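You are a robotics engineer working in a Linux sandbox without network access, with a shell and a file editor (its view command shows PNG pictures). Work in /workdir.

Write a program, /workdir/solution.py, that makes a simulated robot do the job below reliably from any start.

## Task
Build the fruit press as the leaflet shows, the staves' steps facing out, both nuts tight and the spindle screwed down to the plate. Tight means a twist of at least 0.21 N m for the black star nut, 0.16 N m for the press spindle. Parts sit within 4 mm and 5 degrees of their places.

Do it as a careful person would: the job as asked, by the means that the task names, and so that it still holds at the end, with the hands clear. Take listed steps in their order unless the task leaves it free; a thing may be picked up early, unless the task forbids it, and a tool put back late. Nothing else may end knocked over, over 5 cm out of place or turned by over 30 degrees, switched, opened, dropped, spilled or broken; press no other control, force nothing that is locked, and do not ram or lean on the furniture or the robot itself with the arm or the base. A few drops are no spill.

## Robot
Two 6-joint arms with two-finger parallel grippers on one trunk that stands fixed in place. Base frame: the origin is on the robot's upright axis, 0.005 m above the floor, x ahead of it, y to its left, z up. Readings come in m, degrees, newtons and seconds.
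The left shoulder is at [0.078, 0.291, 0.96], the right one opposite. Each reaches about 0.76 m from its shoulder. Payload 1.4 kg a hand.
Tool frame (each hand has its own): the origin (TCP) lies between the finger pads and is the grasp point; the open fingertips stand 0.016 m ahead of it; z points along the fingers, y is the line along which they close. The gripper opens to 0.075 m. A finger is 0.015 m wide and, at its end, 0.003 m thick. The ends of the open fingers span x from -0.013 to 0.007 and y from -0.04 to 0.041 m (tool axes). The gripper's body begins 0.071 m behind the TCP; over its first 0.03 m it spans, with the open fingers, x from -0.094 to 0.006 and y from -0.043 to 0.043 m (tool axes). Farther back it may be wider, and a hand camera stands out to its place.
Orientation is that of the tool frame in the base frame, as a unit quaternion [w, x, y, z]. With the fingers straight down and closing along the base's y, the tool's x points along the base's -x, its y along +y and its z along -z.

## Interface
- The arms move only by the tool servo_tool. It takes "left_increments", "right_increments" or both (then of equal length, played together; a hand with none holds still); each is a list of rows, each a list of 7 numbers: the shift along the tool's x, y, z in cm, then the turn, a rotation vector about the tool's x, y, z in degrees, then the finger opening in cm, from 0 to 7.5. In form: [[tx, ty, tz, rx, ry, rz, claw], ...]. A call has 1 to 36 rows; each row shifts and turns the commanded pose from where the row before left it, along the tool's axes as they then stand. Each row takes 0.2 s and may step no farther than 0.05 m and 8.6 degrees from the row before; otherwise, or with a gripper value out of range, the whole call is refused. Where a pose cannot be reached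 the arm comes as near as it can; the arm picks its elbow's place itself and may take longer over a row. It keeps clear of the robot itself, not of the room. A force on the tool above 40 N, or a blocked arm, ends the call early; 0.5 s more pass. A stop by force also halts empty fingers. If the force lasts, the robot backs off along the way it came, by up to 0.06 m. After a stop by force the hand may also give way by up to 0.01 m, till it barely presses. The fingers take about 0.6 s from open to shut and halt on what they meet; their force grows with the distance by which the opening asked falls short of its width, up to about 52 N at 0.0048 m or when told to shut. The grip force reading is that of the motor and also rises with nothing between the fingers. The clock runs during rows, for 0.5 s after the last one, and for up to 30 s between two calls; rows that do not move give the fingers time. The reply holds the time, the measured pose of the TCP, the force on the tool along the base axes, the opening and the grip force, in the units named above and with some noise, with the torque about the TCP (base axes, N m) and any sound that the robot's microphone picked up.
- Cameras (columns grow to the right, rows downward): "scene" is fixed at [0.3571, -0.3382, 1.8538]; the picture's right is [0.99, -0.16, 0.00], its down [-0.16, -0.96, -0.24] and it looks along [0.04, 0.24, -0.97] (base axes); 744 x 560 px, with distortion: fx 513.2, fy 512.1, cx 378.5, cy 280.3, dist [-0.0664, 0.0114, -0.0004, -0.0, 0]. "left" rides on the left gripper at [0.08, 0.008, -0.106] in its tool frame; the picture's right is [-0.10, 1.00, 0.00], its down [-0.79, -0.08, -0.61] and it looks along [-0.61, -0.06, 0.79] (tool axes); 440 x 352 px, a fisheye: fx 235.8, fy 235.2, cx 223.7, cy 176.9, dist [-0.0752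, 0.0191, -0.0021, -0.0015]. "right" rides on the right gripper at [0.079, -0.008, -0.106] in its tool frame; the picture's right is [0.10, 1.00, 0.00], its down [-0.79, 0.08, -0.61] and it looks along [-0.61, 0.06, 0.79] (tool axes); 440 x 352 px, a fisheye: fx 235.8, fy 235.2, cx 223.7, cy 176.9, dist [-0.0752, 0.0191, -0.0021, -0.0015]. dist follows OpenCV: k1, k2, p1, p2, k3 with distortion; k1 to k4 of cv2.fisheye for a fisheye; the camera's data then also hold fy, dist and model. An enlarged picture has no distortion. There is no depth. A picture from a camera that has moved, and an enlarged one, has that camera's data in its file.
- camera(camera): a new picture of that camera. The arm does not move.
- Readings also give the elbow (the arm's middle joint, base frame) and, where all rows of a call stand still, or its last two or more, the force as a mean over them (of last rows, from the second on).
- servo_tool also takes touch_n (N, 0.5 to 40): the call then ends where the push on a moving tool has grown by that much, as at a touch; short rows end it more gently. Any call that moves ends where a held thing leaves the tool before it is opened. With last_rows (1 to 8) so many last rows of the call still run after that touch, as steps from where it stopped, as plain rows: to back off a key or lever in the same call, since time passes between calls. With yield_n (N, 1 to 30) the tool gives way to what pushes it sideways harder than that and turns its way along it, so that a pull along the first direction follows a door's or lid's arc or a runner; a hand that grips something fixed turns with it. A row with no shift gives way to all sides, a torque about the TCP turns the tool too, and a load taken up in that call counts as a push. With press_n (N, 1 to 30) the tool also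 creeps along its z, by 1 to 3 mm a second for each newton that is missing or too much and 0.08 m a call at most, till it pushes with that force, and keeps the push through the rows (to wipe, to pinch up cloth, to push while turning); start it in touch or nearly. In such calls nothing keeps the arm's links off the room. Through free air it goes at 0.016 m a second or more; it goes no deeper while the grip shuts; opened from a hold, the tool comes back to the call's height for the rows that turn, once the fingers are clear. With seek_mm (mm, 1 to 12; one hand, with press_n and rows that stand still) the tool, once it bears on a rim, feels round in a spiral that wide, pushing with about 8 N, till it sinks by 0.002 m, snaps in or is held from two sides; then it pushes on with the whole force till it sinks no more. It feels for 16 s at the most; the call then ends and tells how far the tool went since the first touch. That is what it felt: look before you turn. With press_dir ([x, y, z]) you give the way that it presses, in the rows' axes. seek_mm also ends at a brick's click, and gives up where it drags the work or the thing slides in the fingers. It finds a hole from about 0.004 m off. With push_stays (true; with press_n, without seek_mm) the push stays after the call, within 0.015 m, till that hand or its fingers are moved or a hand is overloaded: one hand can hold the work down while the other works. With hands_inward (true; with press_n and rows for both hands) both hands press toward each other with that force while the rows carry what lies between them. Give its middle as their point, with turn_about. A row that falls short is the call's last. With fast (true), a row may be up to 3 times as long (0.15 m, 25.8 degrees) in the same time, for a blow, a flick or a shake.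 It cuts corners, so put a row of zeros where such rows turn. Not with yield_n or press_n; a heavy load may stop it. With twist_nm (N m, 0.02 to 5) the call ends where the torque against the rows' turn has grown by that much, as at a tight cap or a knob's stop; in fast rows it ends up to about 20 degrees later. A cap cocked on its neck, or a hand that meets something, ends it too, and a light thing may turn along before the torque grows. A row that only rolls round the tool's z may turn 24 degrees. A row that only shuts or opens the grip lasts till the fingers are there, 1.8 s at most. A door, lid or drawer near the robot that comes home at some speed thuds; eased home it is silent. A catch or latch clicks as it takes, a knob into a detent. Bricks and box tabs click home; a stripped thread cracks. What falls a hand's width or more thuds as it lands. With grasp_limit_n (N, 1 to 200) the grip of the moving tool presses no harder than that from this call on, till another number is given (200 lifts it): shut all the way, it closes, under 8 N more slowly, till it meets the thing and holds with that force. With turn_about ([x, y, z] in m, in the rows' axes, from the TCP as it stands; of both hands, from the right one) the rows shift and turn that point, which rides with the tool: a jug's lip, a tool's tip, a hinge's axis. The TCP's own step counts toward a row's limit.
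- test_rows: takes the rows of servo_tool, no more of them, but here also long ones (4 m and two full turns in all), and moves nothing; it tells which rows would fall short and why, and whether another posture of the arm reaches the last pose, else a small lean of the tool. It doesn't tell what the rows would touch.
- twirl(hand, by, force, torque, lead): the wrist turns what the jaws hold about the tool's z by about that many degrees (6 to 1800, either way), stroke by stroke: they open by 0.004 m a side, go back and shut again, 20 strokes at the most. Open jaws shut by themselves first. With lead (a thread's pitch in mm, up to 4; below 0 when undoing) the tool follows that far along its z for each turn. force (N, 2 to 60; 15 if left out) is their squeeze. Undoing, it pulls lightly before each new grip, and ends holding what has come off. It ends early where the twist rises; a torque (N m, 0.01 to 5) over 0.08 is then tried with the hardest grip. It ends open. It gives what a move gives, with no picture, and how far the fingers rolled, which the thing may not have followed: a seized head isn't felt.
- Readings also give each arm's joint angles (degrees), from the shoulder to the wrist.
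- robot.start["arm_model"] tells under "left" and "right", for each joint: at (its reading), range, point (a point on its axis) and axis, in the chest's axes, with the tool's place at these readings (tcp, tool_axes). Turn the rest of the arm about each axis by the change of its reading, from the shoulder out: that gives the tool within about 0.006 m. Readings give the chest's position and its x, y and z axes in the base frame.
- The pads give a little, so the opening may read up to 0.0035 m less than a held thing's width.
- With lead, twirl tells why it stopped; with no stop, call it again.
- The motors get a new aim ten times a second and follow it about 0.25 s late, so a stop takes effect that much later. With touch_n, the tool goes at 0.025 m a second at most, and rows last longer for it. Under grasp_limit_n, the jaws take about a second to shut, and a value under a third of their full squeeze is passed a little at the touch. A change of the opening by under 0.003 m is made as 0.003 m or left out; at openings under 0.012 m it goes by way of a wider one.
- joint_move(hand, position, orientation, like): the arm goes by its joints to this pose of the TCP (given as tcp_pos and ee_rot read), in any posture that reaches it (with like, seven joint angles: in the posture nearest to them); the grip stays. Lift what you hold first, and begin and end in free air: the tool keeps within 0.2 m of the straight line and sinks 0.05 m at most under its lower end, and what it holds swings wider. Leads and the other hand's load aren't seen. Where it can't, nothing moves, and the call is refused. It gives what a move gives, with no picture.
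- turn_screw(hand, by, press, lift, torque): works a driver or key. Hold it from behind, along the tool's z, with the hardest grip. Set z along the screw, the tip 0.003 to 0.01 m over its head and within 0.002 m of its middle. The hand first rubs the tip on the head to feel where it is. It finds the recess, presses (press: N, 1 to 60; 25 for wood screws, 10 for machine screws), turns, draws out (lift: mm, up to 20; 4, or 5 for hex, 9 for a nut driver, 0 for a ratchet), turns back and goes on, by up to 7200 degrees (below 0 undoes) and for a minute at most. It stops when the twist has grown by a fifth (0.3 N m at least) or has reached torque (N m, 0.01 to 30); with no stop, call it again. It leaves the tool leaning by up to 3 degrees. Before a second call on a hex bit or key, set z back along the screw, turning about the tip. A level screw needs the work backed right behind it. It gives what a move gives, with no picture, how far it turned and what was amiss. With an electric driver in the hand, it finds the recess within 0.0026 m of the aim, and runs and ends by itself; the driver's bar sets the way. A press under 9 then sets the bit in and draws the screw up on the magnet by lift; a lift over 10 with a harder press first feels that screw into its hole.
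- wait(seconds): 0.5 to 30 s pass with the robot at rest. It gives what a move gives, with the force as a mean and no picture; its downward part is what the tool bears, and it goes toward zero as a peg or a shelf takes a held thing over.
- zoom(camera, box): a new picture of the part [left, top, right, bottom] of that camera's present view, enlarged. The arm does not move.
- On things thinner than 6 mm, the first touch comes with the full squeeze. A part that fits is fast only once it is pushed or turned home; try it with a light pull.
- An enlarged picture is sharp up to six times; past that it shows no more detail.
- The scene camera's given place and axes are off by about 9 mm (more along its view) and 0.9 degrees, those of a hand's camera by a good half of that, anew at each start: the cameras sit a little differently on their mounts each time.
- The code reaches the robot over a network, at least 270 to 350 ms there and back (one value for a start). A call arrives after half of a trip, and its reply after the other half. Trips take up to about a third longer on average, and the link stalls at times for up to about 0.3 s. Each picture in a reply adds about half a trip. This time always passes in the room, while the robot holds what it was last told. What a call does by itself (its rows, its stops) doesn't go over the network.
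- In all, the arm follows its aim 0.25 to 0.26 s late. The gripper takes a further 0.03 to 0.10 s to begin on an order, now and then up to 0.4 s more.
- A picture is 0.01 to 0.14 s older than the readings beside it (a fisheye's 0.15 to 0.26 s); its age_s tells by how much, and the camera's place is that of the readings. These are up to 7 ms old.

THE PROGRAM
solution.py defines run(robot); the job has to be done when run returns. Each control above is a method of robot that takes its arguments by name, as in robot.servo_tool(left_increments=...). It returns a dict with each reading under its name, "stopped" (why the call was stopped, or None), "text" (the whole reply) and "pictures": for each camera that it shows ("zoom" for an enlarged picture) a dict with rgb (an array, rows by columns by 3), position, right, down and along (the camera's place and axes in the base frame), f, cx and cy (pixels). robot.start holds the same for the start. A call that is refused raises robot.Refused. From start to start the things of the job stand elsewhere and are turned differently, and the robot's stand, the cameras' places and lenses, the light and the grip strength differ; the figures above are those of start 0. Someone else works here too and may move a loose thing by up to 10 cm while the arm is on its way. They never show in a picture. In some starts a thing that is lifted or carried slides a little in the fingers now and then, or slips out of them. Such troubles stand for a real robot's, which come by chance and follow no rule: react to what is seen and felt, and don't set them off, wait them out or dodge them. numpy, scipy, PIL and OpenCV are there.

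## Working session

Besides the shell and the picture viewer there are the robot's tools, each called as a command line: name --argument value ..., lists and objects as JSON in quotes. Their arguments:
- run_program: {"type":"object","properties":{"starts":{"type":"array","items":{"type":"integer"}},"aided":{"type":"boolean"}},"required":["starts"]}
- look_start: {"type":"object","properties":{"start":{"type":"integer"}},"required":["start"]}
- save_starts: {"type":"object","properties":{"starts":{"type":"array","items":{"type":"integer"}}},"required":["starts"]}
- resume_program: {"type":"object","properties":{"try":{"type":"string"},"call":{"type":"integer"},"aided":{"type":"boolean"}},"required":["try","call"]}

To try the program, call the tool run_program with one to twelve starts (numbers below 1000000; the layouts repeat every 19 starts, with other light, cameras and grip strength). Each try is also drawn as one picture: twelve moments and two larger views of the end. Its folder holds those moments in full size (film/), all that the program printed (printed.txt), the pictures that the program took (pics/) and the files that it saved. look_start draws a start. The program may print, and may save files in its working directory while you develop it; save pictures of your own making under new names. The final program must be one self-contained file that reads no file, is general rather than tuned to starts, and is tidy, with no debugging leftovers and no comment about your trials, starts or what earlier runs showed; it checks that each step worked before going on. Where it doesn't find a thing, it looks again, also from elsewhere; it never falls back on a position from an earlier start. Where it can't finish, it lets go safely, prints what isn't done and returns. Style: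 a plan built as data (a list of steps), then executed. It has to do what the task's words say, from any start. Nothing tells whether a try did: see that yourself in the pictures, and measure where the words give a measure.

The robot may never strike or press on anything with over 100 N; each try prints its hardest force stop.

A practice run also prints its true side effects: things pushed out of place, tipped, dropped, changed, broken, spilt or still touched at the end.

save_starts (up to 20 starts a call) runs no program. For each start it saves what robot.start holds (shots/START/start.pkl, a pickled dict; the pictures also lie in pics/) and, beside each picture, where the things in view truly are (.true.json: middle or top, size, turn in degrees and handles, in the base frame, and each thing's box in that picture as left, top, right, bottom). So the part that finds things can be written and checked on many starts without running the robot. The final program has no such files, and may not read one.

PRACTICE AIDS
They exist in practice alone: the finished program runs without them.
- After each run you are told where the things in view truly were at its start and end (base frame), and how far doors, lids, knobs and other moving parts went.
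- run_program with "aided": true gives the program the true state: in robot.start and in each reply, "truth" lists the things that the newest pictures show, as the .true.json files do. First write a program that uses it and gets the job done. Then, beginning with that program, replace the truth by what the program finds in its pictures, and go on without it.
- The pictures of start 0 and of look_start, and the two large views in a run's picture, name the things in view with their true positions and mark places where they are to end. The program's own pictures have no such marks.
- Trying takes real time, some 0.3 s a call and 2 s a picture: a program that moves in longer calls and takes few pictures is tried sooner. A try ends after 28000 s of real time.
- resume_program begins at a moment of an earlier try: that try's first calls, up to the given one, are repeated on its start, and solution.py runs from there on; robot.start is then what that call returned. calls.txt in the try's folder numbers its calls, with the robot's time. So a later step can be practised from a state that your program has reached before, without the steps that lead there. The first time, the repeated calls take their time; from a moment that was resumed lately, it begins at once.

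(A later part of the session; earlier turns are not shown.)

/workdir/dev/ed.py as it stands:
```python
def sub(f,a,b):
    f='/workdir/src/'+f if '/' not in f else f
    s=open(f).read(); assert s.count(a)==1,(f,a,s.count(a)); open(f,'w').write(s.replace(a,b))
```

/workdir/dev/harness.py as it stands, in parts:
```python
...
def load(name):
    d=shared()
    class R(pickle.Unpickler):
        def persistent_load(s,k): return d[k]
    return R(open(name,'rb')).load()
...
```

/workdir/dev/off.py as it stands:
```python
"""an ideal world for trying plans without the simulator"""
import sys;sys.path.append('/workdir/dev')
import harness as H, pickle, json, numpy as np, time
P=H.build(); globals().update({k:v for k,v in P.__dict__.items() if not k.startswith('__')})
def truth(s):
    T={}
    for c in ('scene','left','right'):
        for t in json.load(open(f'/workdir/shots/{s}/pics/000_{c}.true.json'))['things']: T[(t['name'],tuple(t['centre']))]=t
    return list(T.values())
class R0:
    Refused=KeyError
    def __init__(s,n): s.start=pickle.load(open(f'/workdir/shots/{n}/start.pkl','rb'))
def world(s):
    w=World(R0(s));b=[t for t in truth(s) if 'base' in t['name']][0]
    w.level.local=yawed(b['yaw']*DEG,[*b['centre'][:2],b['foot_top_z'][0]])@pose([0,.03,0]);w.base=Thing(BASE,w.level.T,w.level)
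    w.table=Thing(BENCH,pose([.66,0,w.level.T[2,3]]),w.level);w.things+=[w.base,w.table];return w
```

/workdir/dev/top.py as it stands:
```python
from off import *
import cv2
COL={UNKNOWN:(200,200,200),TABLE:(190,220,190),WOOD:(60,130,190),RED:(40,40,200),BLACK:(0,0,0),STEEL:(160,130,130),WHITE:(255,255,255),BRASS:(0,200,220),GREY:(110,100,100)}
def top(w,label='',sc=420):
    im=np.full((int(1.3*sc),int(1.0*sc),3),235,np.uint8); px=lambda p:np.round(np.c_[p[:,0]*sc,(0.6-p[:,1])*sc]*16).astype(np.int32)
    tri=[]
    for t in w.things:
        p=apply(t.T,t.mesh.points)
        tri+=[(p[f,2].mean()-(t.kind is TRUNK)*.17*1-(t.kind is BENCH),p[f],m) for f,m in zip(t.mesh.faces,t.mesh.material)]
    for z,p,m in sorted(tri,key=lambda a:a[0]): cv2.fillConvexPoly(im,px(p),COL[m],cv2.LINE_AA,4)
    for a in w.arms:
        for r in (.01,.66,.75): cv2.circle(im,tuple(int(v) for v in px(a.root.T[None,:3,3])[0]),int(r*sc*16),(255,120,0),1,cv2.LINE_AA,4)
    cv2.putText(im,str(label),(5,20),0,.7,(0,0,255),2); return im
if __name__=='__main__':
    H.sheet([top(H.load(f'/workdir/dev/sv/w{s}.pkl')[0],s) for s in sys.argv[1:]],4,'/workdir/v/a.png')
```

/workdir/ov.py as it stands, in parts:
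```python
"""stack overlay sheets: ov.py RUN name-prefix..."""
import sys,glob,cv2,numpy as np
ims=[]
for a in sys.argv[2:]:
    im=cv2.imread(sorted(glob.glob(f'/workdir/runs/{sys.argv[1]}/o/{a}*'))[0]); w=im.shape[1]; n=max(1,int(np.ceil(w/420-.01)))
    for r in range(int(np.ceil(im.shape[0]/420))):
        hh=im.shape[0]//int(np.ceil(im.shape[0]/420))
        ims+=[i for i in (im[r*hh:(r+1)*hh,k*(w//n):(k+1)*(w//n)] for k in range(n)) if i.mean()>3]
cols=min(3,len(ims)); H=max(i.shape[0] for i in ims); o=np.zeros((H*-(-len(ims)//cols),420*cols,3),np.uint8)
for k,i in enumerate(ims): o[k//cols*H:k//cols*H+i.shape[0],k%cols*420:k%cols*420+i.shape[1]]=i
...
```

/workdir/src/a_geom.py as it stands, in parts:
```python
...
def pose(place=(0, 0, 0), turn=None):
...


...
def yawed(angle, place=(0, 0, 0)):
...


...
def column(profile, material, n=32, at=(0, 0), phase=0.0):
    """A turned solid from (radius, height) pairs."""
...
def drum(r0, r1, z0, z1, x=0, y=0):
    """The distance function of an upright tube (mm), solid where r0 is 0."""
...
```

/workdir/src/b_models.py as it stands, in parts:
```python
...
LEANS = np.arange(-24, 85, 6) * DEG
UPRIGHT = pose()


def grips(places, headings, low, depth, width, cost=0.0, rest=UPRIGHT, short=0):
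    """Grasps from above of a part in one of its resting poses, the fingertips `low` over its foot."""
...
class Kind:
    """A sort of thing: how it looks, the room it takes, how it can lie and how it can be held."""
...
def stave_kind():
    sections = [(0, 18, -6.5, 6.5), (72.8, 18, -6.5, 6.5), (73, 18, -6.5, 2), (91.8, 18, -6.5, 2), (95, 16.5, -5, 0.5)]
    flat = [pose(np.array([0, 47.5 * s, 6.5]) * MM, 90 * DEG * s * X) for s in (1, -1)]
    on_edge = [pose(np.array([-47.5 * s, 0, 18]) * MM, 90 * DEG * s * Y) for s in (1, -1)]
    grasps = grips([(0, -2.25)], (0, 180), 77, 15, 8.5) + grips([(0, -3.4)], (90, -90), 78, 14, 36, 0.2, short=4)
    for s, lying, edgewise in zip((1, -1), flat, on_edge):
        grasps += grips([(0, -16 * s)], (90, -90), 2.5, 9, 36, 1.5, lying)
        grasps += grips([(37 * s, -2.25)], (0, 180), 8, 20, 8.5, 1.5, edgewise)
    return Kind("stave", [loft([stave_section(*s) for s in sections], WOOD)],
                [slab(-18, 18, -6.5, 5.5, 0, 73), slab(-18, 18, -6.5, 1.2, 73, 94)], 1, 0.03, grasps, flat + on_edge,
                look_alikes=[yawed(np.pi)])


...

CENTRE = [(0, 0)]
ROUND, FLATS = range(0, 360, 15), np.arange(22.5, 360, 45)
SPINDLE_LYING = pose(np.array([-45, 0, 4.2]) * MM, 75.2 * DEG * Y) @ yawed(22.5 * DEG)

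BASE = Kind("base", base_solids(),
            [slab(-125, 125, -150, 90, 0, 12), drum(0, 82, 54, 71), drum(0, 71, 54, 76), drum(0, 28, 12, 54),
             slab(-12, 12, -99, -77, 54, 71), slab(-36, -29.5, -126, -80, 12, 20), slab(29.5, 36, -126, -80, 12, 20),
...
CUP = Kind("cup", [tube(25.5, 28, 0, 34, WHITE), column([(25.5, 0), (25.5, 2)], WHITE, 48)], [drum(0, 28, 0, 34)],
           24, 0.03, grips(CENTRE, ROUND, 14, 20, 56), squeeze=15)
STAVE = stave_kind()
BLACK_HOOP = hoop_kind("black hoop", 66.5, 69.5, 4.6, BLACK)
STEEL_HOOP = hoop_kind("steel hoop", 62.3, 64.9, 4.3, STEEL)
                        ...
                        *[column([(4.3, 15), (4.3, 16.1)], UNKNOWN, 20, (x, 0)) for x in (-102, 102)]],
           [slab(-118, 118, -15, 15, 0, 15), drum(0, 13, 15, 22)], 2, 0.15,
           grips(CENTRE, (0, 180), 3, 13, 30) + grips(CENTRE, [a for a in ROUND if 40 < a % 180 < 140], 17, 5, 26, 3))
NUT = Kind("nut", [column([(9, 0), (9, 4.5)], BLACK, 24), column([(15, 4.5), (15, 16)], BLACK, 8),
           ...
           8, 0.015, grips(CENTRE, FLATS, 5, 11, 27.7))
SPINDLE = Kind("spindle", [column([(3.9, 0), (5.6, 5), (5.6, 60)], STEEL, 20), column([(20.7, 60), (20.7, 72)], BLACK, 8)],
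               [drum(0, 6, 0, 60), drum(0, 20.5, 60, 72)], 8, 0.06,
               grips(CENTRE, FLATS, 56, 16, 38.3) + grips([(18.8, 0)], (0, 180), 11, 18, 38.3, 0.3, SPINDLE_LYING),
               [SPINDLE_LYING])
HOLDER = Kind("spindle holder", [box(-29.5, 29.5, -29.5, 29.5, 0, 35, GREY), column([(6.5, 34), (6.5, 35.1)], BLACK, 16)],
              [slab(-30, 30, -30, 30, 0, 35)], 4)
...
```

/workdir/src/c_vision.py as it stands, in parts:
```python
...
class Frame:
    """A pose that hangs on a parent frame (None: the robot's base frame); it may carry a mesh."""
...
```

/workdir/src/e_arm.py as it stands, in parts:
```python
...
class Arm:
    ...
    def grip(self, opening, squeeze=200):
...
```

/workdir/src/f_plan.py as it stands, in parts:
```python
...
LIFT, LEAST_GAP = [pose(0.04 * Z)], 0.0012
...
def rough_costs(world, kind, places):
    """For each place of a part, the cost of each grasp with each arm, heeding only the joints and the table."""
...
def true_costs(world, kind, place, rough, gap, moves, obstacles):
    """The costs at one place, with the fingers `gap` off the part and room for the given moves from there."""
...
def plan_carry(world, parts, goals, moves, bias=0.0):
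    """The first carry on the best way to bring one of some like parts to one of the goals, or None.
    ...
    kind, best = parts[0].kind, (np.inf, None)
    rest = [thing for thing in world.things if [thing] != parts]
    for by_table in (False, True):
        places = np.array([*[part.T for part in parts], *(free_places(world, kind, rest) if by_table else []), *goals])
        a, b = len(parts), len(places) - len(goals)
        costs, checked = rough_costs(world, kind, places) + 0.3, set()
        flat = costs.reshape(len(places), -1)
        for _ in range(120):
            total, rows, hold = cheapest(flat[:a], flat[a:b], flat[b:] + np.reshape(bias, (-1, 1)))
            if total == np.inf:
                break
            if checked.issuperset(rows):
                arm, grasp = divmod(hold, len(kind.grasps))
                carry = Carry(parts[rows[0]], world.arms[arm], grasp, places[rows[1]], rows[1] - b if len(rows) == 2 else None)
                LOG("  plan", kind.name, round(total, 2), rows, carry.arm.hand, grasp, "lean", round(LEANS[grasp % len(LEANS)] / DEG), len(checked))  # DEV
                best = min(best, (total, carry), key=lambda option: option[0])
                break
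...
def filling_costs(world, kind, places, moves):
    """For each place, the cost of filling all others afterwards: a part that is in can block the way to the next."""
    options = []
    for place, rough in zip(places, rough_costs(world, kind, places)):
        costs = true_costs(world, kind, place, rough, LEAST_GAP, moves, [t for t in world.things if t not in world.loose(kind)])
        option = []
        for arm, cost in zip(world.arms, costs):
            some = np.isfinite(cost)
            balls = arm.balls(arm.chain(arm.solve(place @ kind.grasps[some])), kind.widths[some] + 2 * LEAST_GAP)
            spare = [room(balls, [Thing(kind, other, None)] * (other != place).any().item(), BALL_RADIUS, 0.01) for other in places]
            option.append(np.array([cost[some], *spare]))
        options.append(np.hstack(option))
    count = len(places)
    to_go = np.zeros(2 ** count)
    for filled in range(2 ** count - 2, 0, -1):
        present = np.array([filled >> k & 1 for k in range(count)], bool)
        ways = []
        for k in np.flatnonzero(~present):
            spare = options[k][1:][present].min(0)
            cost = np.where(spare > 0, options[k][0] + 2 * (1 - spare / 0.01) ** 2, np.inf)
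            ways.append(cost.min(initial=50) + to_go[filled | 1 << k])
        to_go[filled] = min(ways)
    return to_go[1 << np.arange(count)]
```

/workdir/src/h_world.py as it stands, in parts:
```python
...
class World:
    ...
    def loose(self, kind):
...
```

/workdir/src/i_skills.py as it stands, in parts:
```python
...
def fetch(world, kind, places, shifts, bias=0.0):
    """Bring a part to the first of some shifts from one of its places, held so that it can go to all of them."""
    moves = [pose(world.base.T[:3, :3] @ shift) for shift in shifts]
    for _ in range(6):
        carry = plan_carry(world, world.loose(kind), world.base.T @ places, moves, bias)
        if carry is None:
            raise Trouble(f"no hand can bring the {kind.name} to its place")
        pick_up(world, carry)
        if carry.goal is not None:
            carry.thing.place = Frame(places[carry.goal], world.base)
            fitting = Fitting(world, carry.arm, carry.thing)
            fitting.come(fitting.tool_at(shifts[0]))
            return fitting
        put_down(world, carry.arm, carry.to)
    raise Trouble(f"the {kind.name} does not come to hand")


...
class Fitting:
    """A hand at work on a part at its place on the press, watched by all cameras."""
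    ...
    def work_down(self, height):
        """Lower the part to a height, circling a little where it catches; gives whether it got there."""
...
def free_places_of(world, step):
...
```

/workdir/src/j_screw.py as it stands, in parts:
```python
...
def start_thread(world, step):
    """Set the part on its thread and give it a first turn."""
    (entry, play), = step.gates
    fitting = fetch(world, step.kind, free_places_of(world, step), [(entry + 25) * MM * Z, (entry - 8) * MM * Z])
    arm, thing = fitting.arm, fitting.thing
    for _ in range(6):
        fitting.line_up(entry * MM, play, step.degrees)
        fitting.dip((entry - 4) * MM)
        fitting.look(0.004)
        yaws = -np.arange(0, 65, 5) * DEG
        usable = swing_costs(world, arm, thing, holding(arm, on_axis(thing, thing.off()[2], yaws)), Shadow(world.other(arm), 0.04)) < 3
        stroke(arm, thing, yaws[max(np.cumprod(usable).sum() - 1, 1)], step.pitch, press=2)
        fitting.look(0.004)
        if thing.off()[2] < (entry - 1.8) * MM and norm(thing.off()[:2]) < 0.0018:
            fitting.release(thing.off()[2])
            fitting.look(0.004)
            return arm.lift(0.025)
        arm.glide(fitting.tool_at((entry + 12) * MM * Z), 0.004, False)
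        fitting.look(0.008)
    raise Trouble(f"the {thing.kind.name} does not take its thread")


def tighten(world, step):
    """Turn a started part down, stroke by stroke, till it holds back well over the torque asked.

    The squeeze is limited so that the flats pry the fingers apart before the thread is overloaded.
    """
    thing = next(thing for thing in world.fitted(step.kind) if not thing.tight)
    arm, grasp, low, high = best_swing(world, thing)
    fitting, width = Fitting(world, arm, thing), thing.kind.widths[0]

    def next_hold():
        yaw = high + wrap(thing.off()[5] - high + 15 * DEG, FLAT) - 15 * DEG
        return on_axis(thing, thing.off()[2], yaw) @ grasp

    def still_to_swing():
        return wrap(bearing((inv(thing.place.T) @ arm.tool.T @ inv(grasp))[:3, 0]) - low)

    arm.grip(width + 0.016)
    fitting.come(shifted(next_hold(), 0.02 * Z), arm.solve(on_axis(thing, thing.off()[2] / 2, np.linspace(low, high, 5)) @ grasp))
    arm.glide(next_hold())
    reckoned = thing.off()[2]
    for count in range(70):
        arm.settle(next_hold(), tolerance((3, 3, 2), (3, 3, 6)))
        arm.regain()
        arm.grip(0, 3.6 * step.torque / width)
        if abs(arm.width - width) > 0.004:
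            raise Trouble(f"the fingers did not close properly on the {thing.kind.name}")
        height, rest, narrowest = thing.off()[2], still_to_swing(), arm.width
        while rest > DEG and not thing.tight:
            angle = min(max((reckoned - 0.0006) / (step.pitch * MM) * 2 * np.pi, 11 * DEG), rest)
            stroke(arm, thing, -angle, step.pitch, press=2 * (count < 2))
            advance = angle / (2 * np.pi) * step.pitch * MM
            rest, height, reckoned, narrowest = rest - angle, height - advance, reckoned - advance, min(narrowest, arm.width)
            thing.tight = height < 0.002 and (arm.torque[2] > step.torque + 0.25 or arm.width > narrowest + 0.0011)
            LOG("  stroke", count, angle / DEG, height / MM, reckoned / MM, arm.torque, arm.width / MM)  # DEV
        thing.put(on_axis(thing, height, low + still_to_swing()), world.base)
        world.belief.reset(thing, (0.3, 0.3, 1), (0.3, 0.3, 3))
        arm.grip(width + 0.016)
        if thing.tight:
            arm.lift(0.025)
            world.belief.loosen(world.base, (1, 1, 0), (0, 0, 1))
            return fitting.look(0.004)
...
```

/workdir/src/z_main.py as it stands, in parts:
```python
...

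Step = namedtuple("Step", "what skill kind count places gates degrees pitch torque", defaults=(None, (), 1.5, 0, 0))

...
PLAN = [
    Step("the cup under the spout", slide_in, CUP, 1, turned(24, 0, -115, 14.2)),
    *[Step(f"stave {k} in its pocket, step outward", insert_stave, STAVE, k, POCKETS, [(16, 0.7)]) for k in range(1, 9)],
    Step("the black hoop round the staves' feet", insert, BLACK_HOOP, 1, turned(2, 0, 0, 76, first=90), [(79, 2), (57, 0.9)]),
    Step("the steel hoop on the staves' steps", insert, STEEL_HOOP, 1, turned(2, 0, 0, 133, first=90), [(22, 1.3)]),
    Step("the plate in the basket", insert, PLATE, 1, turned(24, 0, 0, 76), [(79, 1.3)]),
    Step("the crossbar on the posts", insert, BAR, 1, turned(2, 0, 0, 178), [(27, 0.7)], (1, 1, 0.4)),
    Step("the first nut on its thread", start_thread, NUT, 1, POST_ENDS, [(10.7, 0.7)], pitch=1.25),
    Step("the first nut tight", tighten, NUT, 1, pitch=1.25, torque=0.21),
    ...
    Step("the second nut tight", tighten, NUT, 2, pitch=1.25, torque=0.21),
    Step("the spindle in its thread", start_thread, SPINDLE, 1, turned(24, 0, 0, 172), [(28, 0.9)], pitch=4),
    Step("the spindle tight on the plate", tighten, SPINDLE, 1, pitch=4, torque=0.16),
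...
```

```bash
cd /workdir && awk -F'[][ ]' '$2>1375 && $2<1473' runs/030_start0/log.txt | grep -v "settle\|nudge\|watch\| fit \|truth" | sed 's/  */ /g' | cut -c1-100; python ov.py 030_start0 1480_031 1729
```

```text
[1376 2549] stroke 21 11.0 0.561 0.545 [ 0.08 -0.15 0.02] 27.2
[1377 2552] stroke 21 11.0 0.523 0.507 [ 0.01 -0.15 -0.01] 27.2
[1378 2554] stroke 21 11.0 0.485 0.469 [ 0.07 -0.24 0.02] 27.2
[1379 2557] stroke 21 11.0 0.447 0.43 [-0.01 0. 0.02] 27.2
[1380 2559] stroke 21 11.0 0.409 0.392 [-0.05 0.01 0.02] 27.2
[1381 2562] stroke 21 11.0 0.37 0.354 [-0.11 0.09 0.03] 27.2
[1382 2564] stroke 21 11.0 0.332 0.316 [-0.05 -0.07 -0.01] 27.2
[1383 2566] stroke 21 11.0 0.294 0.278 [-0.09 0.03 0.05] 27.2
[1384 2569] stroke 21 1.861 0.287 0.271 [-0.17 0.14 0.1 ] 27.2
[1389 2575] seen [ 0.04 0.03 0.3 -0.01 0.01 -44.28] 0.412
[1393 2584] stroke 22 11.0 0.259 0.246 [-0.09 -0.06 0. ] 27.2
[1394 2586] stroke 22 11.0 0.221 0.208 [-0.04 -0.1 0. ] 27.2
[1395 2589] stroke 22 11.0 0.183 0.17 [ 0.01 -0.06 0.03] 27.2
[1396 2592] stroke 22 11.0 0.144 0.131 [0.06 0. 0.05] 27.2
[1397 2594] stroke 22 11.0 0.106 0.093 [-0.07 0.14 0.04] 27.2
[1398 2596] stroke 22 11.0 0.068 0.055 [-0.11 0.06 0.05] 27.2
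[1399 2599] stroke 22 11.0 0.03 0.017 [ 0.01 -0.09 0.01] 27.2
[1400 2601] stroke 22 11.0 -0.008 -0.021 [-0.08 -0.05 0.01] 27.2
[1401 2604] stroke 22 1.618 -0.014 -0.027 [ 0.03 -0.17 0.12] 27.2
[1407 2618] stroke 23 11.0 -0.052 -0.065 [-0.13 0.02 0.04] 27.2
[1408 2620] stroke 23 11.0 -0.09 -0.103 [-0.06 -0.15 -0.01] 27.2
[1409 2623] stroke 23 11.0 -0.129 -0.142 [ 0.04 -0.32 -0.03] 27.2
[1410 2625] stroke 23 11.0 -0.167 -0.18 [-0.13 0.08 -0.04] 27.2
[1411 2628] stroke 23 11.0 -0.205 -0.218 [ 0.13 -0.14 0.07] 27.2
[1412 2630] stroke 23 11.0 -0.243 -0.256 [0.02 0.17 0.21] 27.2
[1413 2632] stroke 23 11.0 -0.281 -0.294 [-0.12 0.05 0.18] 27.2
[1414 2635] stroke 23 11.0 -0.32 -0.333 [0.09 0.01 0.22] 28.4
[1419 2639] seen [ 0.07 -0.1 -0.38 -0.01 0.05 -34.49] 0.455
[1419 2639] CHECKPOINT step16 real 1166 cpu 9
[1419 2639] plan spindle 0.71 [np.int64(0), np.int64(8)] right 158 lean 12 8
[1430 2660] gripped spindle 38.3 40.8
[1433 2663] in hand [-0.92 0.03 0.71 0.21 1.08 0.41]
[1443 2689] seen [ 2.21 2.73 54.96 -0.15 -0.84 -0.18] 0.597
[1451 2699] seen [ 0.59 -1.4 32.78 0.01 0.21 -0.25] 0.445
[1458 2707] seen [ 0.15 0.67 33.43 0.28 0.54 0.28] 0.407
[1459 2712] dipped [-0.53 2.53 22.62 -0.02 1.62 0.49]
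[1462 2712] seen [ 0.11 1.55 23.3 -0.04 1.55 0.35] 0.482
[1466 2716] seen [ 0.31 0.47 17.55 -0.06 0.44 -19.75] 0.561
[1471 2720] seen [ 0.46 0.77 17.54 0.19 0.26 -19.95] 0.537
[1472 2725] CHECKPOINT step17 real 1277 cpu 13
[1472 2725] swing 1.374 right 66.0 300.0 390.0
```

View /workdir/v/a.png

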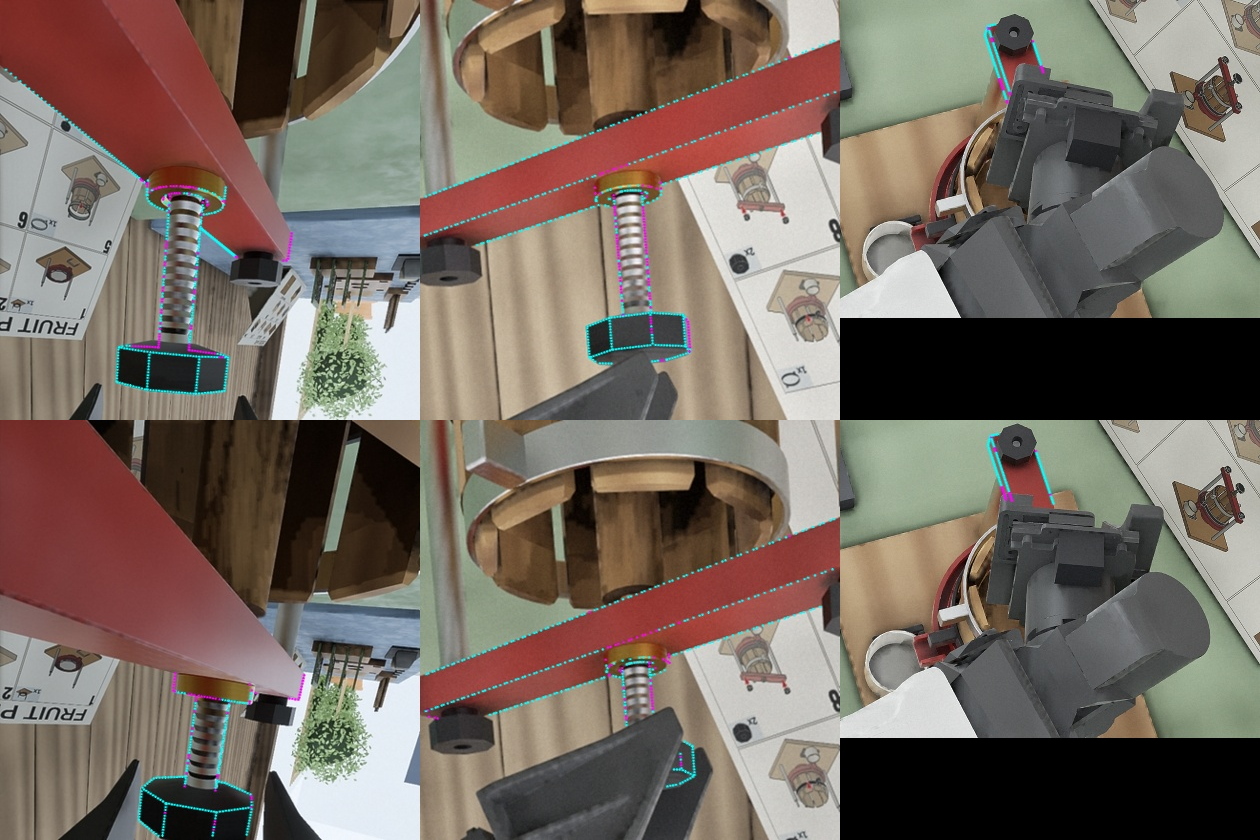

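```bash
cd /workdir && cat > /tmp/e4.py <<'EOF'
import sys;sys.path.append('/workdir/dev')
from ed import sub
sub('j_screw.py','[(entry + 25) * MM * Z, (entry - 8) * MM * Z]','[(entry + 25) * MM * Z, (step.thread - 3) * MM * Z]')
sub('j_screw.py','fitting.dip((entry - 4) * MM)\n','fitting.dip(max(entry - 6, step.thread - 0.6) * MM)\n        if entry - 6 > step.thread:\n            fitting.work_down(step.thread * MM)\n')
sub('j_screw.py','< (entry - 1.8) * MM','< (step.thread + 1.6) * MM')
sub('j_screw.py','arm.grip(0, 3.6 * step.torque / width)','arm.grip(0, np.clip(1 - reckoned / pitch / 2, 0.5, 1.8) / width)')
sub('j_screw.py','(reckoned - 0.0006) / (step.pitch * MM) * 2 * np.pi','(reckoned / pitch - 0.35) * 2 * np.pi')
sub('j_screw.py','* step.pitch * MM\n','* pitch\n')
sub('j_screw.py','fitting, width = Fitting(world, arm, thing), thing.kind.widths[0]','fitting, width, pitch = Fitting(world, arm, thing), thing.kind.widths[0], step.pitch * MM')
sub('j_screw.py','step.torque + 0.25','step.torque + 0.18')
sub('j_screw.py','so that the flats pry the fingers apart before','so that the fingers slip, or are pried apart by the flats, before')
EOF
python /tmp/e4.py; cat dev/jobcost.py dev/plans.py dev/det.py; ls dev/sv; python dev/top.py 7 8 12 18 1 13
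```

```text
from off import *
from multiprocessing import Pool
def turns(n,x,y,z,first=0): return yawed(first*DEG+np.arange(n)*2*np.pi/n,np.array([x,y,z])*MM)
JOB=[(CUP,turns(24,0,-132,12.2)[:1],.02),(STAVE,POCKETS,.041),(BLACK_HOOP,turns(2,0,0,76,90),.1),(STEEL_HOOP,turns(2,0,0,133,90),.045),(PLATE,turns(1,0,0,76),.1),(BAR,turns(2,0,0,178),.05),(NUT,turns(24,102,0,194)[:3],.03),(NUT,turns(24,-102,0,194)[:3],.03),(SPINDLE,turns(24,0,0,172)[:3],.05)]
def cost(w,T):
    w.base.put(T,w.level); keep=w.things; w.things=[t for t in keep if not len(t.kind.grasps)]; out=[]
    for kind,places,h in JOB:
        pl=T@places; mv=[pose(h*Z)]
        if kind is STAVE: out.append('%5.1f'%filling_costs(w,kind,pl,mv).min()); w.things+=[Thing(kind,p,w.base) for p in pl]; continue
        C=np.array([true_costs(w,kind,p,r,LEAST_GAP,mv,w.things) for p,r in zip(pl,rough_costs(w,kind,pl))])
        lean=LEANS[np.arange(C.shape[2])%len(LEANS)]/DEG
        ok=C<C.min()+.5
        out.append('%4.1f/%2.0f'%(C.min(),np.abs(lean[ok.any((0,1))]).min(initial=99))); w.things.append(Thing(kind,pl[0],w.base))
    w.things=keep; return ' '.join(out)
def one(s):
    w,_,_=H.load(f'/workdir/dev/sv/w{s}.pkl'); T=w.base.T
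    return '\n'.join(f'{s:2d} {d:.2f} '+cost(w,shifted(T,-d*w.table.T[:3,0])) for d in (0,.045,.09))
print('cup staves black steel plate bar nut nut spindle')
for o in Pool(2).map(one,range(19)): print(o)
"""walk through the plan with ideal moves"""
from off import *
from multiprocessing import Pool
P.LOG=lambda *a:None
def one(s):
    w,_,_=H.load(f'/workdir/dev/sv/w{s}.pkl'); o=f'{s:2d}'; t=time.time()
    extra=[Step('',NUT,np.vstack([turned(24,x,0,194) for x in(-102,102)]),None,[(11,1)])]*2+[Step('',SPINDLE,turned(24,0,0,172),None,[(28,1)])]
    for step in PLAN[:13]+extra:
        pl=free_of(w,step); k=step.kind; bias=0
        sh=[-.024*Y,.04*Z-.024*Y] if k is CUP else [(step.gates[0][0]+25)*MM*Z]
        if k is STAVE: bias=filling_costs(w,k,w.base.T@pl,LIFT); bias-=bias.min()
        o+=' '+(k.name[:2] if k is not STAVE else '')+':'
        if not w.loose(k): o+='?'; continue
        for _ in range(5):
            c=plan_carry(w,w.loose(k),w.base.T@pl,[pose(w.base.T[:3,:3]@x) for x in sh],bias)
            if c is None:
                th=min(w.loose(k),key=lambda x:min(norm((x.T-a.root.T)[:2,3]) for a in w.arms))
                o+='FAIL%.2f'%min(norm((th.T-a.root.T)[:2,3]) for a in w.arms); th.put(w.base.T@pl[np.argmin(bias)],w.base); break
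            o+=c.arm.hand[0]+'%d'%round(LEANS[c.grasp%len(LEANS)]/DEG)
            c.thing.put(c.to,w.level if c.goal is None else w.base)
            if c.goal is not None: break
    return o+' %.0fs'%(time.time()-t)
for o in Pool(2).map(one,[int(a) for a in sys.argv[1:]] or range(19),1): print(o)
from off import *
import glob
from multiprocessing import Pool
loud='-v' in sys.argv
if not loud: P.LOG=lambda *a:None
def one(a):
    if a.isdigit(): s=int(a); f=f'/workdir/dev/sv/{s}.pkl'
    else: f=glob.glob(a+'/ck/*survey.pkl')[0];s=int(a.split('start')[1])
    w,views,_=H.load(f);t=time.process_time()
    w.things=[x for x in w.things if x.kind not in dict(STOCK)]
    w.fit_table(views)
    w.take_stock(views)
    R=H.compare(w,w.things,truth(s),print if loud else lambda *a:None) if s<76 else []
    print(a,len(views),round(time.process_time()-t,1),'missing',[(k.name,w.missing(k)) for k,_ in STOCK if w.missing(k)],'off',[(th.kind.name,e.round().tolist(),round(y)) for th,t,e,y in R if norm(e)>4.5 or (abs(y)>6 and th.kind.turns<9)],flush=True)
    if '-p' in sys.argv: H.sheet([H.overlay(v,size=400,bodies=w.things[1:]) for v in views[-16:]],4,'v/a.png')
    if a.isdigit(): H.dump((w,None,0),f'/workdir/dev/sv/w{s}.pkl')
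args=[a for a in sys.argv[1:] if a[0]!='-'] or [str(s) for s in range(19)]
if len(args)==1: one(args[0])
else: Pool(2).map(one,args,1)
0.pkl
1.pkl
10.pkl
11.pkl
12.pkl
13.pkl
14.pkl
15.pkl
16.pkl
17.pkl
18.pkl
2.pkl
3.pkl
4.pkl
5.pkl
6.pkl
7.pkl
8.pkl
9.pkl
w0.pkl
w1.pkl
w10.pkl
w11.pkl
w12.pkl
w13.pkl
w14.pkl
w15.pkl
w16.pkl
w17.pkl
w18.pkl
w2.pkl
w3.pkl
w4.pkl
w5.pkl
w6.pkl
w7.pkl
w8.pkl
w9.pkl
```

View /workdir/v/a.png

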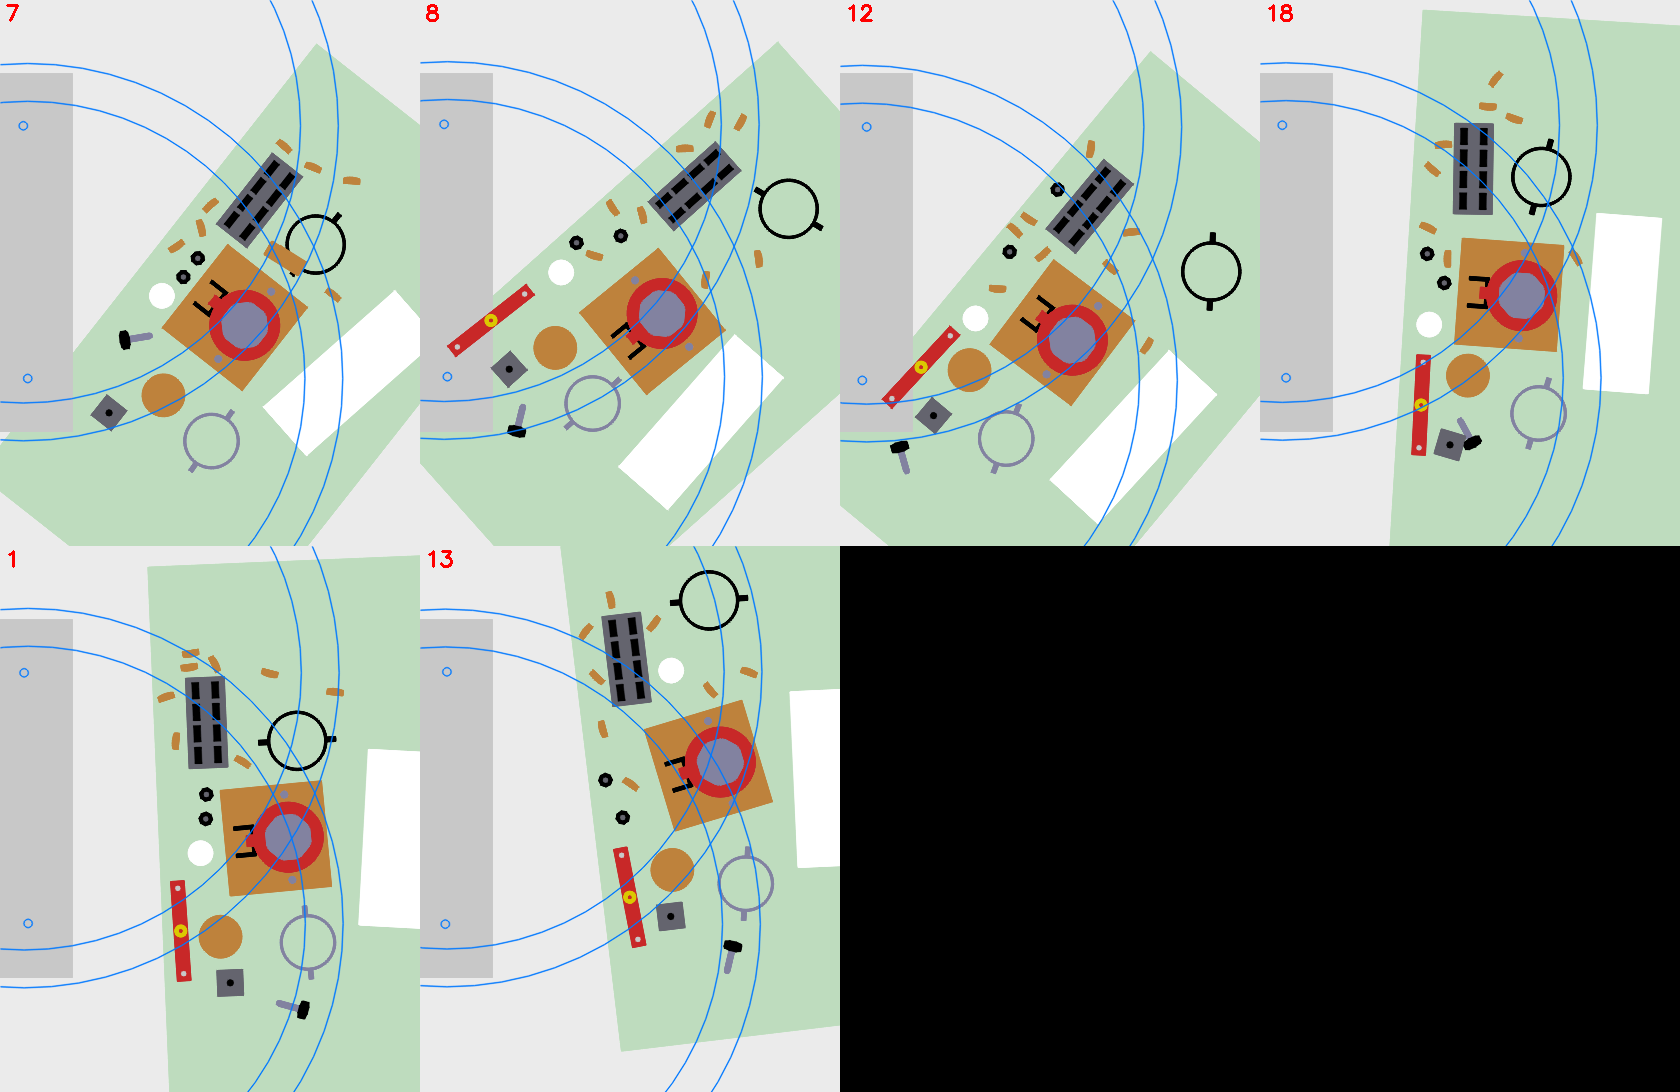

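```bash
cd /workdir && cat > /tmp/e5.py <<'EOF'
import sys;sys.path.append('/workdir/dev')
from ed import sub
sub('b_models.py','''UPRIGHT = pose()
''','''UPRIGHT = pose()
MAKESHIFT = 2.5  # the cost from which a grasp serves to move a part about, but hardly to fit it
''')
sub('b_models.py','''    for s, lying, edgewise in zip(''','''    for skew, width in ((20, 21), (35, 28), (50, 34)):
        grasps += grips([(0, -2.25)], (skew, -skew, 180 + skew, 180 - skew), 77, 15, width, MAKESHIFT + skew / 30)
    for s, lying, edgewise in zip(''')
sub('b_models.py','''2, 0.15,
           grips(CENTRE, (0, 180), 3, 13, 30) + grips(CENTRE, [a for a in ROUND if 40 < a % 180 < 140], 17, 5, 26, 3))''','''2, 0.25,
           [grasp for x in (0, -40, 40, -60, 60, -80, 80, -105, 105) for grasp in grips([(x, 0)], (0, 180), 3, 13, 30, (x / 60) ** 2)]
           + grips(CENTRE, [a for a in ROUND if 40 < a % 180 < 140], 17, 5, 26, MAKESHIFT))''')
sub('b_models.py','''grips(CENTRE, FLATS, 56, 16, 38.3) + grips([(18.8, 0)], (0, 180), 11, 18, 38.3, 0.3, SPINDLE_LYING),
''','''grips(CENTRE, FLATS, 56, 16, 41) + grips([(18.8, 0)], (0, 180), 11, 18, 41, 0.3, SPINDLE_LYING)
               + grips(CENTRE, (90, -90), 27, 11, 12, MAKESHIFT, SPINDLE_LEVEL)
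               + grips([(-20, 0)], (0, 180), 4, 12, 11.2, MAKESHIFT, SPINDLE_LYING),
''')
sub('b_models.py','''
BASE = Kind(''','''SPINDLE_LEVEL = pose(np.array([-66, 0, 19.1]) * MM, 90 * DEG * Y) @ yawed(22.5 * DEG)

BASE = Kind(''')
sub('f_plan.py','flat[b:] + np.reshape(bias, (-1, 1))','flat[b:] + bias')
sub('i_skills.py','''    for _ in range(6):
        carry = plan_carry''','''    bias = np.reshape(bias, (-1, 1)) + np.tile(8 * (kind.costs >= MAKESHIFT), 2)
    for _ in range(6):
        carry = plan_carry''')
sub('z_main.py','gates degrees pitch torque", defaults=(None, (), 1.5, 0, 0))','gates degrees thread pitch torque", defaults=(None, 1, None, (), 1.5, 0, 0, 0))')
sub('z_main.py','194.3','194')
s=open('/workdir/src/z_main.py').read()
s=s.replace('[(10.7, 0.7)], pitch','[(11, 0.7)], thread=7.6, pitch').replace('172), [(28, 0.9)], pitch','173), [(27, 0.9)], thread=16.8, pitch')
open('/workdir/src/z_main.py','w').write(s)
EOF
python /tmp/e5.py
cat > dev/plans.py <<'EOF'
"""walk through the plan with ideal moves"""
from off import *
from multiprocessing import Pool
P.LOG=lambda *a:None
def one(s):
    w,_,_=H.load(f'/workdir/dev/sv/w{s}.pkl'); o=f'{s:2d}'; t=time.time()
    for step in PLAN:
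        if step.places is None: continue
        pl=free_places_of(w,step); k=step.kind; bias=0
        sh=[-.024*Y,.04*Z-.024*Y] if k is CUP else [(step.gates[0][0]+25)*MM*Z]
        if k is STAVE: bias=filling_costs(w,k,w.base.T@pl,LIFT); bias-=bias.min()
        o+=' '+(k.name[:2] if k is not STAVE else '')+':'
        if not w.loose(k): o+='?'; continue
        for _ in range(5):
            c=plan_carry(w,w.loose(k),w.base.T@pl,[pose(w.base.T[:3,:3]@x) for x in sh],np.reshape(bias, (-1, 1)) + np.tile(8 * (k.costs >= MAKESHIFT), 2))
            if c is None:
                th=min(w.loose(k),key=lambda x:min(norm((x.T-a.root.T)[:2,3]) for a in w.arms))
                o+='FAIL%.2f'%min(norm((th.T-a.root.T)[:2,3]) for a in w.arms); th.put(w.base.T@pl[np.argmin(bias)],w.base); th.place=Frame(th.local,w.base); break
            o+=c.arm.hand[0]+('(%.1f)'%k.costs[c.grasp] if k.costs[c.grasp]>.35 and k not in(BLACK_HOOP,STEEL_HOOP) else '')
            c.thing.put(c.to,w.level if c.goal is None else w.base); c.thing.place=Frame(c.thing.local,w.base)
            if c.goal is not None: break
    return o+' %.0fs'%(time.time()-t)
for o in Pool(2).map(one,[int(a) for a in sys.argv[1:]] or range(19),1): print(o)
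EOF
time python dev/det.py; time python dev/plans.py
```

```text
0 25 20.1 missing [] off []
1 26 21.9 missing [] off []
2 26 20.2 missing [] off []
3 29 21.9 missing [] off [('steel hoop', [-3.0, 1.0, 0.0], -9)]
4 25 19.4 missing [] off []
5 29 21.4 missing [] off [('nut', [0.0, 1.0, 0.0], 11)]
6 28 18.5 missing [] off []
7 29 29.2 missing [('crossbar', 1)] off [('nut', [-2.0, -0.0, 0.0], 21), ('stave', [-0.0, 0.0, -5.0], 0)]
8 29 20.3 missing [] off []
9 27 21.5 missing [] off [('nut', [-1.0, -1.0, 0.0], 17)]
10 26 19.2 missing [] off [('steel hoop', [-7.0, 2.0, 0.0], 1)]
11 26 18.3 missing [] off []
12 29 20.0 missing [] off [('nut', [-2.0, 0.0, 0.0], 18)]
13 26 18.2 missing [] off [('steel hoop', [-1.0, 1.0, 0.0], 6)]
14 26 16.5 missing [] off []
16 26 17.5 missing [] off []
15 28 21.3 missing [('crossbar', 1)] off []
18 25 19.3 missing [] off []
17 26 20.1 missing [] off []
 0 cu:r :l :r :r :r :l :l :l :l(1.5) bl:lr st:rr pl:r cr:rl(1.0) nu:l nu:r sp:r 5s
 1 cu:r :r :r :r :l :lr :lr :lr :lr(3.7) bl:ll st:rr pl:r cr:l(2.5) nu:r nu:ll sp:FAIL0.62 9s
 2 cu:r :l :r :l :l :l :l :ll :lr bl:l st:rr pl:l cr:rl(1.0) nu:r nu:l sp:r 6s
 3 cu:r :r :r :r :r :r :r :r :lr bl:lr st:r pl:r cr:r(2.5) nu:r nu:r sp:r 4s
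 4 cu:r :l :r :r :l :r :lr :lr :lr bl:l st:rr pl:r cr:rr(0.4) nu:r nu:r sp:r 8s
 5 cu:r :l :l(3.7) :l(3.2) :rr(3.7) :r :lr :rr :FAIL0.40 bl:FAIL0.71 st:FAIL0.65 pl:l cr:l(2.5) nu:l nu:r sp:r 9s
 6 cu:r :r :r :r :r :r :r :lr :lr bl:FAIL0.73 st:r pl:r cr:r(3.1)r nu:r nu:r sp:r 5s
 7 cu:r :r :r :l :r :lr :FAIL0.70 :FAIL0.75 :FAIL0.79 bl:FAIL0.75 st:r pl:r cr:? nu:r nu:r sp:rr 5s
 8 cu:r :l :r :l :l :r :lr :l(4.2)r :FAIL0.79 bl:FAIL0.84 st:r pl:r cr:l(1.0) nu:l nu:r sp:r 5s
 9 cu:r :r :l :r :l :l :l :lr :lr bl:ll st:r pl:l cr:l(0.4)l(1.8) nu:r nu:l sp:r 6s
10 cu:l :r :r :r :r :r :r :lr :lr bl:lr st:r pl:r cr:r(2.5) nu:r nu:l sp:r 5s
11 cu:r :r :r :r :r :l :l :lr :l(3.7)r(3.7) bl:ll st:rr pl:r cr:r(2.5) nu:l nu:r sp:r(2.5)r 8s
12 cu:l :l :r :r :r :l :lr :lr :r(3.2)r bl:FAIL0.87 st:r pl:r cr:l(0.4)r nu:r nu:l sp:r(2.5)r 6s
13 cu:l :l :l :l :lr :l :l(4.2) :l(3.7) :l bl:ll st:FAIL0.72 pl:l cr:rl(1.0) nu:l nu:r sp:FAIL0.68 7s
14 cu:r :r :r :l :l :l :l :l :lr bl:ll st:rr pl:r cr:r(2.5) nu:r nu:l sp:r 5s
15 cu:l :l :r :r :l :l :l :l :lr bl:FAIL0.74 st:r pl:l cr:? nu:l nu:l sp:rr 4s
16 cu:r :r :r :l :r :r :l :lr :r(3.7) bl:ll st:r pl:r cr:r(2.5) nu:l nu:r sp:r 8s
17 cu:r :r :r :r :r :r :l :l :l(3.7)r bl:lr st:r pl:l cr:r(2.5) nu:r nu:l sp:r 5s
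18 cu:r :r :r :r :l :r :lr :lr :FAIL0.75 bl:ll st:rr pl:r cr:r(2.5) nu:r nu:l sp:r(2.5)r 6s
real	3m19.796s
user	6m25.237s
sys	0m2.348s

real	1m1.084s
user	1m47.571s
sys	0m6.491s
```

```bash
cd /workdir && cat > /tmp/e6.py <<'EOF'
import sys;sys.path.append('/workdir/dev')
from ed import sub
sub('b_models.py','17, 5, 26, MAKESHIFT)','17, 5, 26, 2.4)')
sub('b_models.py','but hardly to fit it','but not to fit it')
sub('i_skills.py','np.tile(8 * (kind.costs >= MAKESHIFT), 2)','np.tile(np.where(kind.costs < MAKESHIFT, 0, np.inf), 2)')
sub('/workdir/dev/plans.py','np.tile(8 * (k.costs >= MAKESHIFT), 2)','np.tile(np.where(k.costs < MAKESHIFT, 0, np.inf), 2)')
EOF
python /tmp/e6.py; cat > dev/t.py <<'EOF'
from off import *
for s in (1,13):
    w,_,_=H.load(f'/workdir/dev/sv/w{s}.pkl'); th=w.loose(SPINDLE)[0]; print(s,th.T[:3,3],th.T[:3,2])
    for name,f in dict(head=lambda h:grips([(18.8,0)],(h,180+h),11,18,41,0,SPINDLE_LYING),headhi=lambda h:grips([(18.8,0)],(h,180+h),16,14,41,0,SPINDLE_LYING),faces=lambda h:grips(CENTRE,(90+h,h-90),27,11,12+abs(h)*.5,0,SPINDLE_LEVEL),facesnear=lambda h:grips(CENTRE,(90+h,h-90),27,11,12+abs(h)*.5,0,SPINDLE_LEVEL,short=9),tip=lambda h:grips([(-30,0)],(h,180+h),3,12,11.2+abs(h)*.5,0,SPINDLE_LYING)).items():
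        o=name
        for h in range(-40,41,10):
            g=f(h); K=SPINDLE; K.grasps,K.widths,K.costs=(np.array([x[k] for x in g]) for k in range(3))
            c=true_costs(w,K,th.T,rough_costs(w,K,th.T[None])[0],.005,LIFT,[t for t in w.things if t is not th])
            o+=' %d:%.1f/%d'%(h,c.min(),LEANS[c.argmin()%len(LEANS)]/DEG+.1) if c.min()<99 else ''
        print(o)
EOF
cd dev && python t.py
```

```text
1 [ 0.66 -0.49  0.75] [ 0.94 -0.25  0.23]
head
headhi 20:2.5/54
faces
facesnear 40:2.7/48
tip -40:0.5/48 20:0.7/48 30:0.1/48
13 [ 0.73 -0.41  0.75] [0.22 0.94 0.25]
head
headhi
faces 10:0.8/60 20:2.3/54
facesnear 10:0.3/54 20:0.6/54 30:2.6/54
tip
```

```bash
cd /workdir && cat > /tmp/e7.py <<'EOF'
import sys;sys.path.append('/workdir/dev')
from ed import sub
s=open('/workdir/src/b_models.py').read()
i=s.index('SPINDLE = Kind('); j=s.index('HOLDER = Kind(')
s=s[:i]+'SPINDLE = spindle_kind()\n'+s[j:]
i=s.index('CENTRE = [(0, 0)]'); j=s.index('BASE = Kind(')
s=s[:i]+'''def spindle_kind():
    lying, level = (pose(np.array(at) * MM, tilt * DEG * Y) @ yawed(22.5 * DEG) for at, tilt in (((-45, 0, 4.2), 75.2), ((-66, 0, 19.1), 90)))
    grasps = grips(CENTRE, FLATS, 56, 16, 41) + grips([(18.8, 0)], (0, 180), 11, 18, 41, 0.3, lying)
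    for skew in (-1, 0, 1):
        cost, width = MAKESHIFT + abs(skew), 12 + 9 * abs(skew)
        grasps += grips(CENTRE, 15 * skew + np.array([90, -90]), 27, 11, width, cost, level, short=3)
        grasps += grips([(-27, 0)], 23 * skew + np.array([0, 180]), 3.5, 12, width, cost, lying)
    return Kind("spindle", [column([(3.9, 0), (5.6, 5), (5.6, 60)], STEEL, 20), column([(20.7, 60), (20.7, 72)], BLACK, 8)],
                [drum(0, 6, 0, 60), drum(0, 20.5, 60, 72)], 8, 0.06, grasps, [lying])


'''+s[j:]
s=s.replace('UPRIGHT = pose()\n','UPRIGHT, CENTRE = pose(), [(0, 0)]\nROUND, FLATS = range(0, 360, 15), np.arange(22.5, 360, 45)\n')
open('/workdir/src/b_models.py','w').write(s)
sub('/workdir/dev/jobcost.py',"for d in (0,.045,.09))","for d in (0,.044))")
sub('/workdir/dev/jobcost.py',"'\\n'.join(f'{s:2d} {d:.2f} '+","' | '.join(f'{s:2d} '+")
sub('/workdir/dev/jobcost.py',"'%4.1f/%2.0f'%(C.min(),np.abs(lean[ok.any((0,1))]).min(initial=99))","'%3.1f'%C.min()")
sub('f_plan.py','some = np.isfinite(cost)\n','some = np.isfinite(cost) & (kind.costs < MAKESHIFT)\n')
EOF
python /tmp/e7.py; cd dev; python jobcost.py; python plans.py 1 5 11 13 16; cd ..; python dev/top.py 5 6 15 14
```

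```text
cup staves black steel plate bar nut nut spindle
 0 0.0   1.9 0.1 0.0 0.0 1.6 0.3 0.3 0.0 |  0 0.0   1.8 0.1 0.0 0.0 0.5 0.3 0.3 0.0
 1 0.0   3.7 0.1 0.0 0.0 2.4 0.3 0.3 0.0 |  1 0.0   2.6 0.1 0.0 0.0 2.4 0.3 0.3 0.0
 2 0.0   1.9 0.1 0.0 0.0 1.6 0.3 0.3 0.0 |  2 0.0   1.7 0.1 0.0 0.0 0.5 0.3 0.3 0.0
 3 0.0   1.8 0.1 0.0 0.0 2.4 0.3 0.3 0.0 |  3 0.0   1.5 0.1 0.0 0.0 0.9 0.3 0.3 0.0
 4 0.0   2.1 0.1 0.0 0.0 2.4 0.3 0.3 0.0 |  4 0.0   1.0 0.1 0.0 0.0 0.2 0.3 0.3 0.0
 5 0.0 101.2 0.1 0.0 0.0 2.4 0.3 0.3 0.0 |  5 0.0   3.8 0.1 0.0 0.0 2.4 0.3 0.3 0.0
 6 0.0   0.0 0.1 0.0 0.0 0.0 0.3 0.3 0.0 |  6 0.0   0.0 0.1 0.0 0.0 0.0 0.3 0.3 0.0
 7 0.0   0.0 0.1 0.0 0.0 0.0 0.3 0.3 0.0 |  7 0.0   0.0 0.1 0.0 0.0 0.0 0.3 0.3 0.0
 8 0.0   0.1 0.1 0.0 0.0 0.4 0.3 0.3 0.0 |  8 0.0   0.1 0.1 0.0 0.0 0.0 0.3 0.3 0.0
 9 0.0   2.1 0.1 0.0 0.0 2.4 0.3 0.3 0.0 |  9 0.0   1.7 0.1 0.0 0.0 0.9 0.3 0.3 0.0
10 0.0   2.0 0.1 0.0 0.0 1.6 0.3 0.3 0.0 | 10 0.0   1.8 0.1 0.0 0.0 1.2 0.3 0.3 0.0
11 0.0   3.0 0.1 0.0 0.0 2.4 0.3 0.3 0.0 | 11 0.0   2.0 0.1 0.0 0.0 2.4 0.3 0.3 0.0
12 0.0   0.0 0.1 0.0 0.0 0.0 0.3 0.3 0.0 | 12 0.0   0.0 0.1 0.0 0.0 0.0 0.3 0.3 0.0
13 0.1  53.9 0.1 0.1 0.0 2.4 0.3 0.3 0.0 | 13 0.0   4.1 0.1 0.0 0.0 1.8 0.3 0.3 0.0
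14 0.0   3.1 0.1 0.0 0.0 2.4 0.3 0.3 0.0 | 14 0.0   2.0 0.1 0.0 0.0 2.1 0.3 0.3 0.0
15 0.0   0.0 0.1 0.0 0.0 0.0 0.3 0.3 0.0 | 15 0.0   0.0 0.1 0.0 0.0 0.0 0.3 0.3 0.0
16 0.0   3.0 0.1 0.0 0.0 2.4 0.3 0.3 0.0 | 16 0.0   1.9 0.1 0.0 0.0 1.8 0.3 0.3 0.0
17 0.0   1.9 0.1 0.0 0.0 1.3 0.3 0.3 0.0 | 17 0.0   0.5 0.1 0.0 0.0 0.0 0.3 0.3 0.0
18 0.0   2.9 0.1 0.0 0.0 2.4 0.3 0.3 0.0 | 18 0.0   1.8 0.1 0.0 0.0 2.4 0.3 0.3 0.0
 1 cu:r :r :r :r :lr :lr :lr :lr :FAIL0.74 bl:ll st:rr pl:r cr:l(2.4) nu:r nu:ll sp:r(3.5)r 11s
 5 cu:r :l :r :l :l :ll :FAIL0.39 :FAIL0.40 :FAIL0.54 bl:FAIL0.71 st:FAIL0.65 pl:l cr:l(2.4) nu:l nu:r sp:r 7s
11 cu:r :r :r :r :r :l :l :lr :FAIL0.71 bl:ll st:rr pl:r cr:r(2.4) nu:l nu:r sp:r(2.5)r 8s
13 cu:l :l :l :l :r :lr :l :FAIL0.34 :FAIL0.72 bl:ll st:FAIL0.72 pl:l cr:l(2.4) nu:l nu:r sp:r(3.5)r 8s
16 cu:r :r :r :r :r :l :l :lr :FAIL0.56 bl:ll st:r pl:r cr:r(2.4) nu:l nu:r sp:r 8s
```

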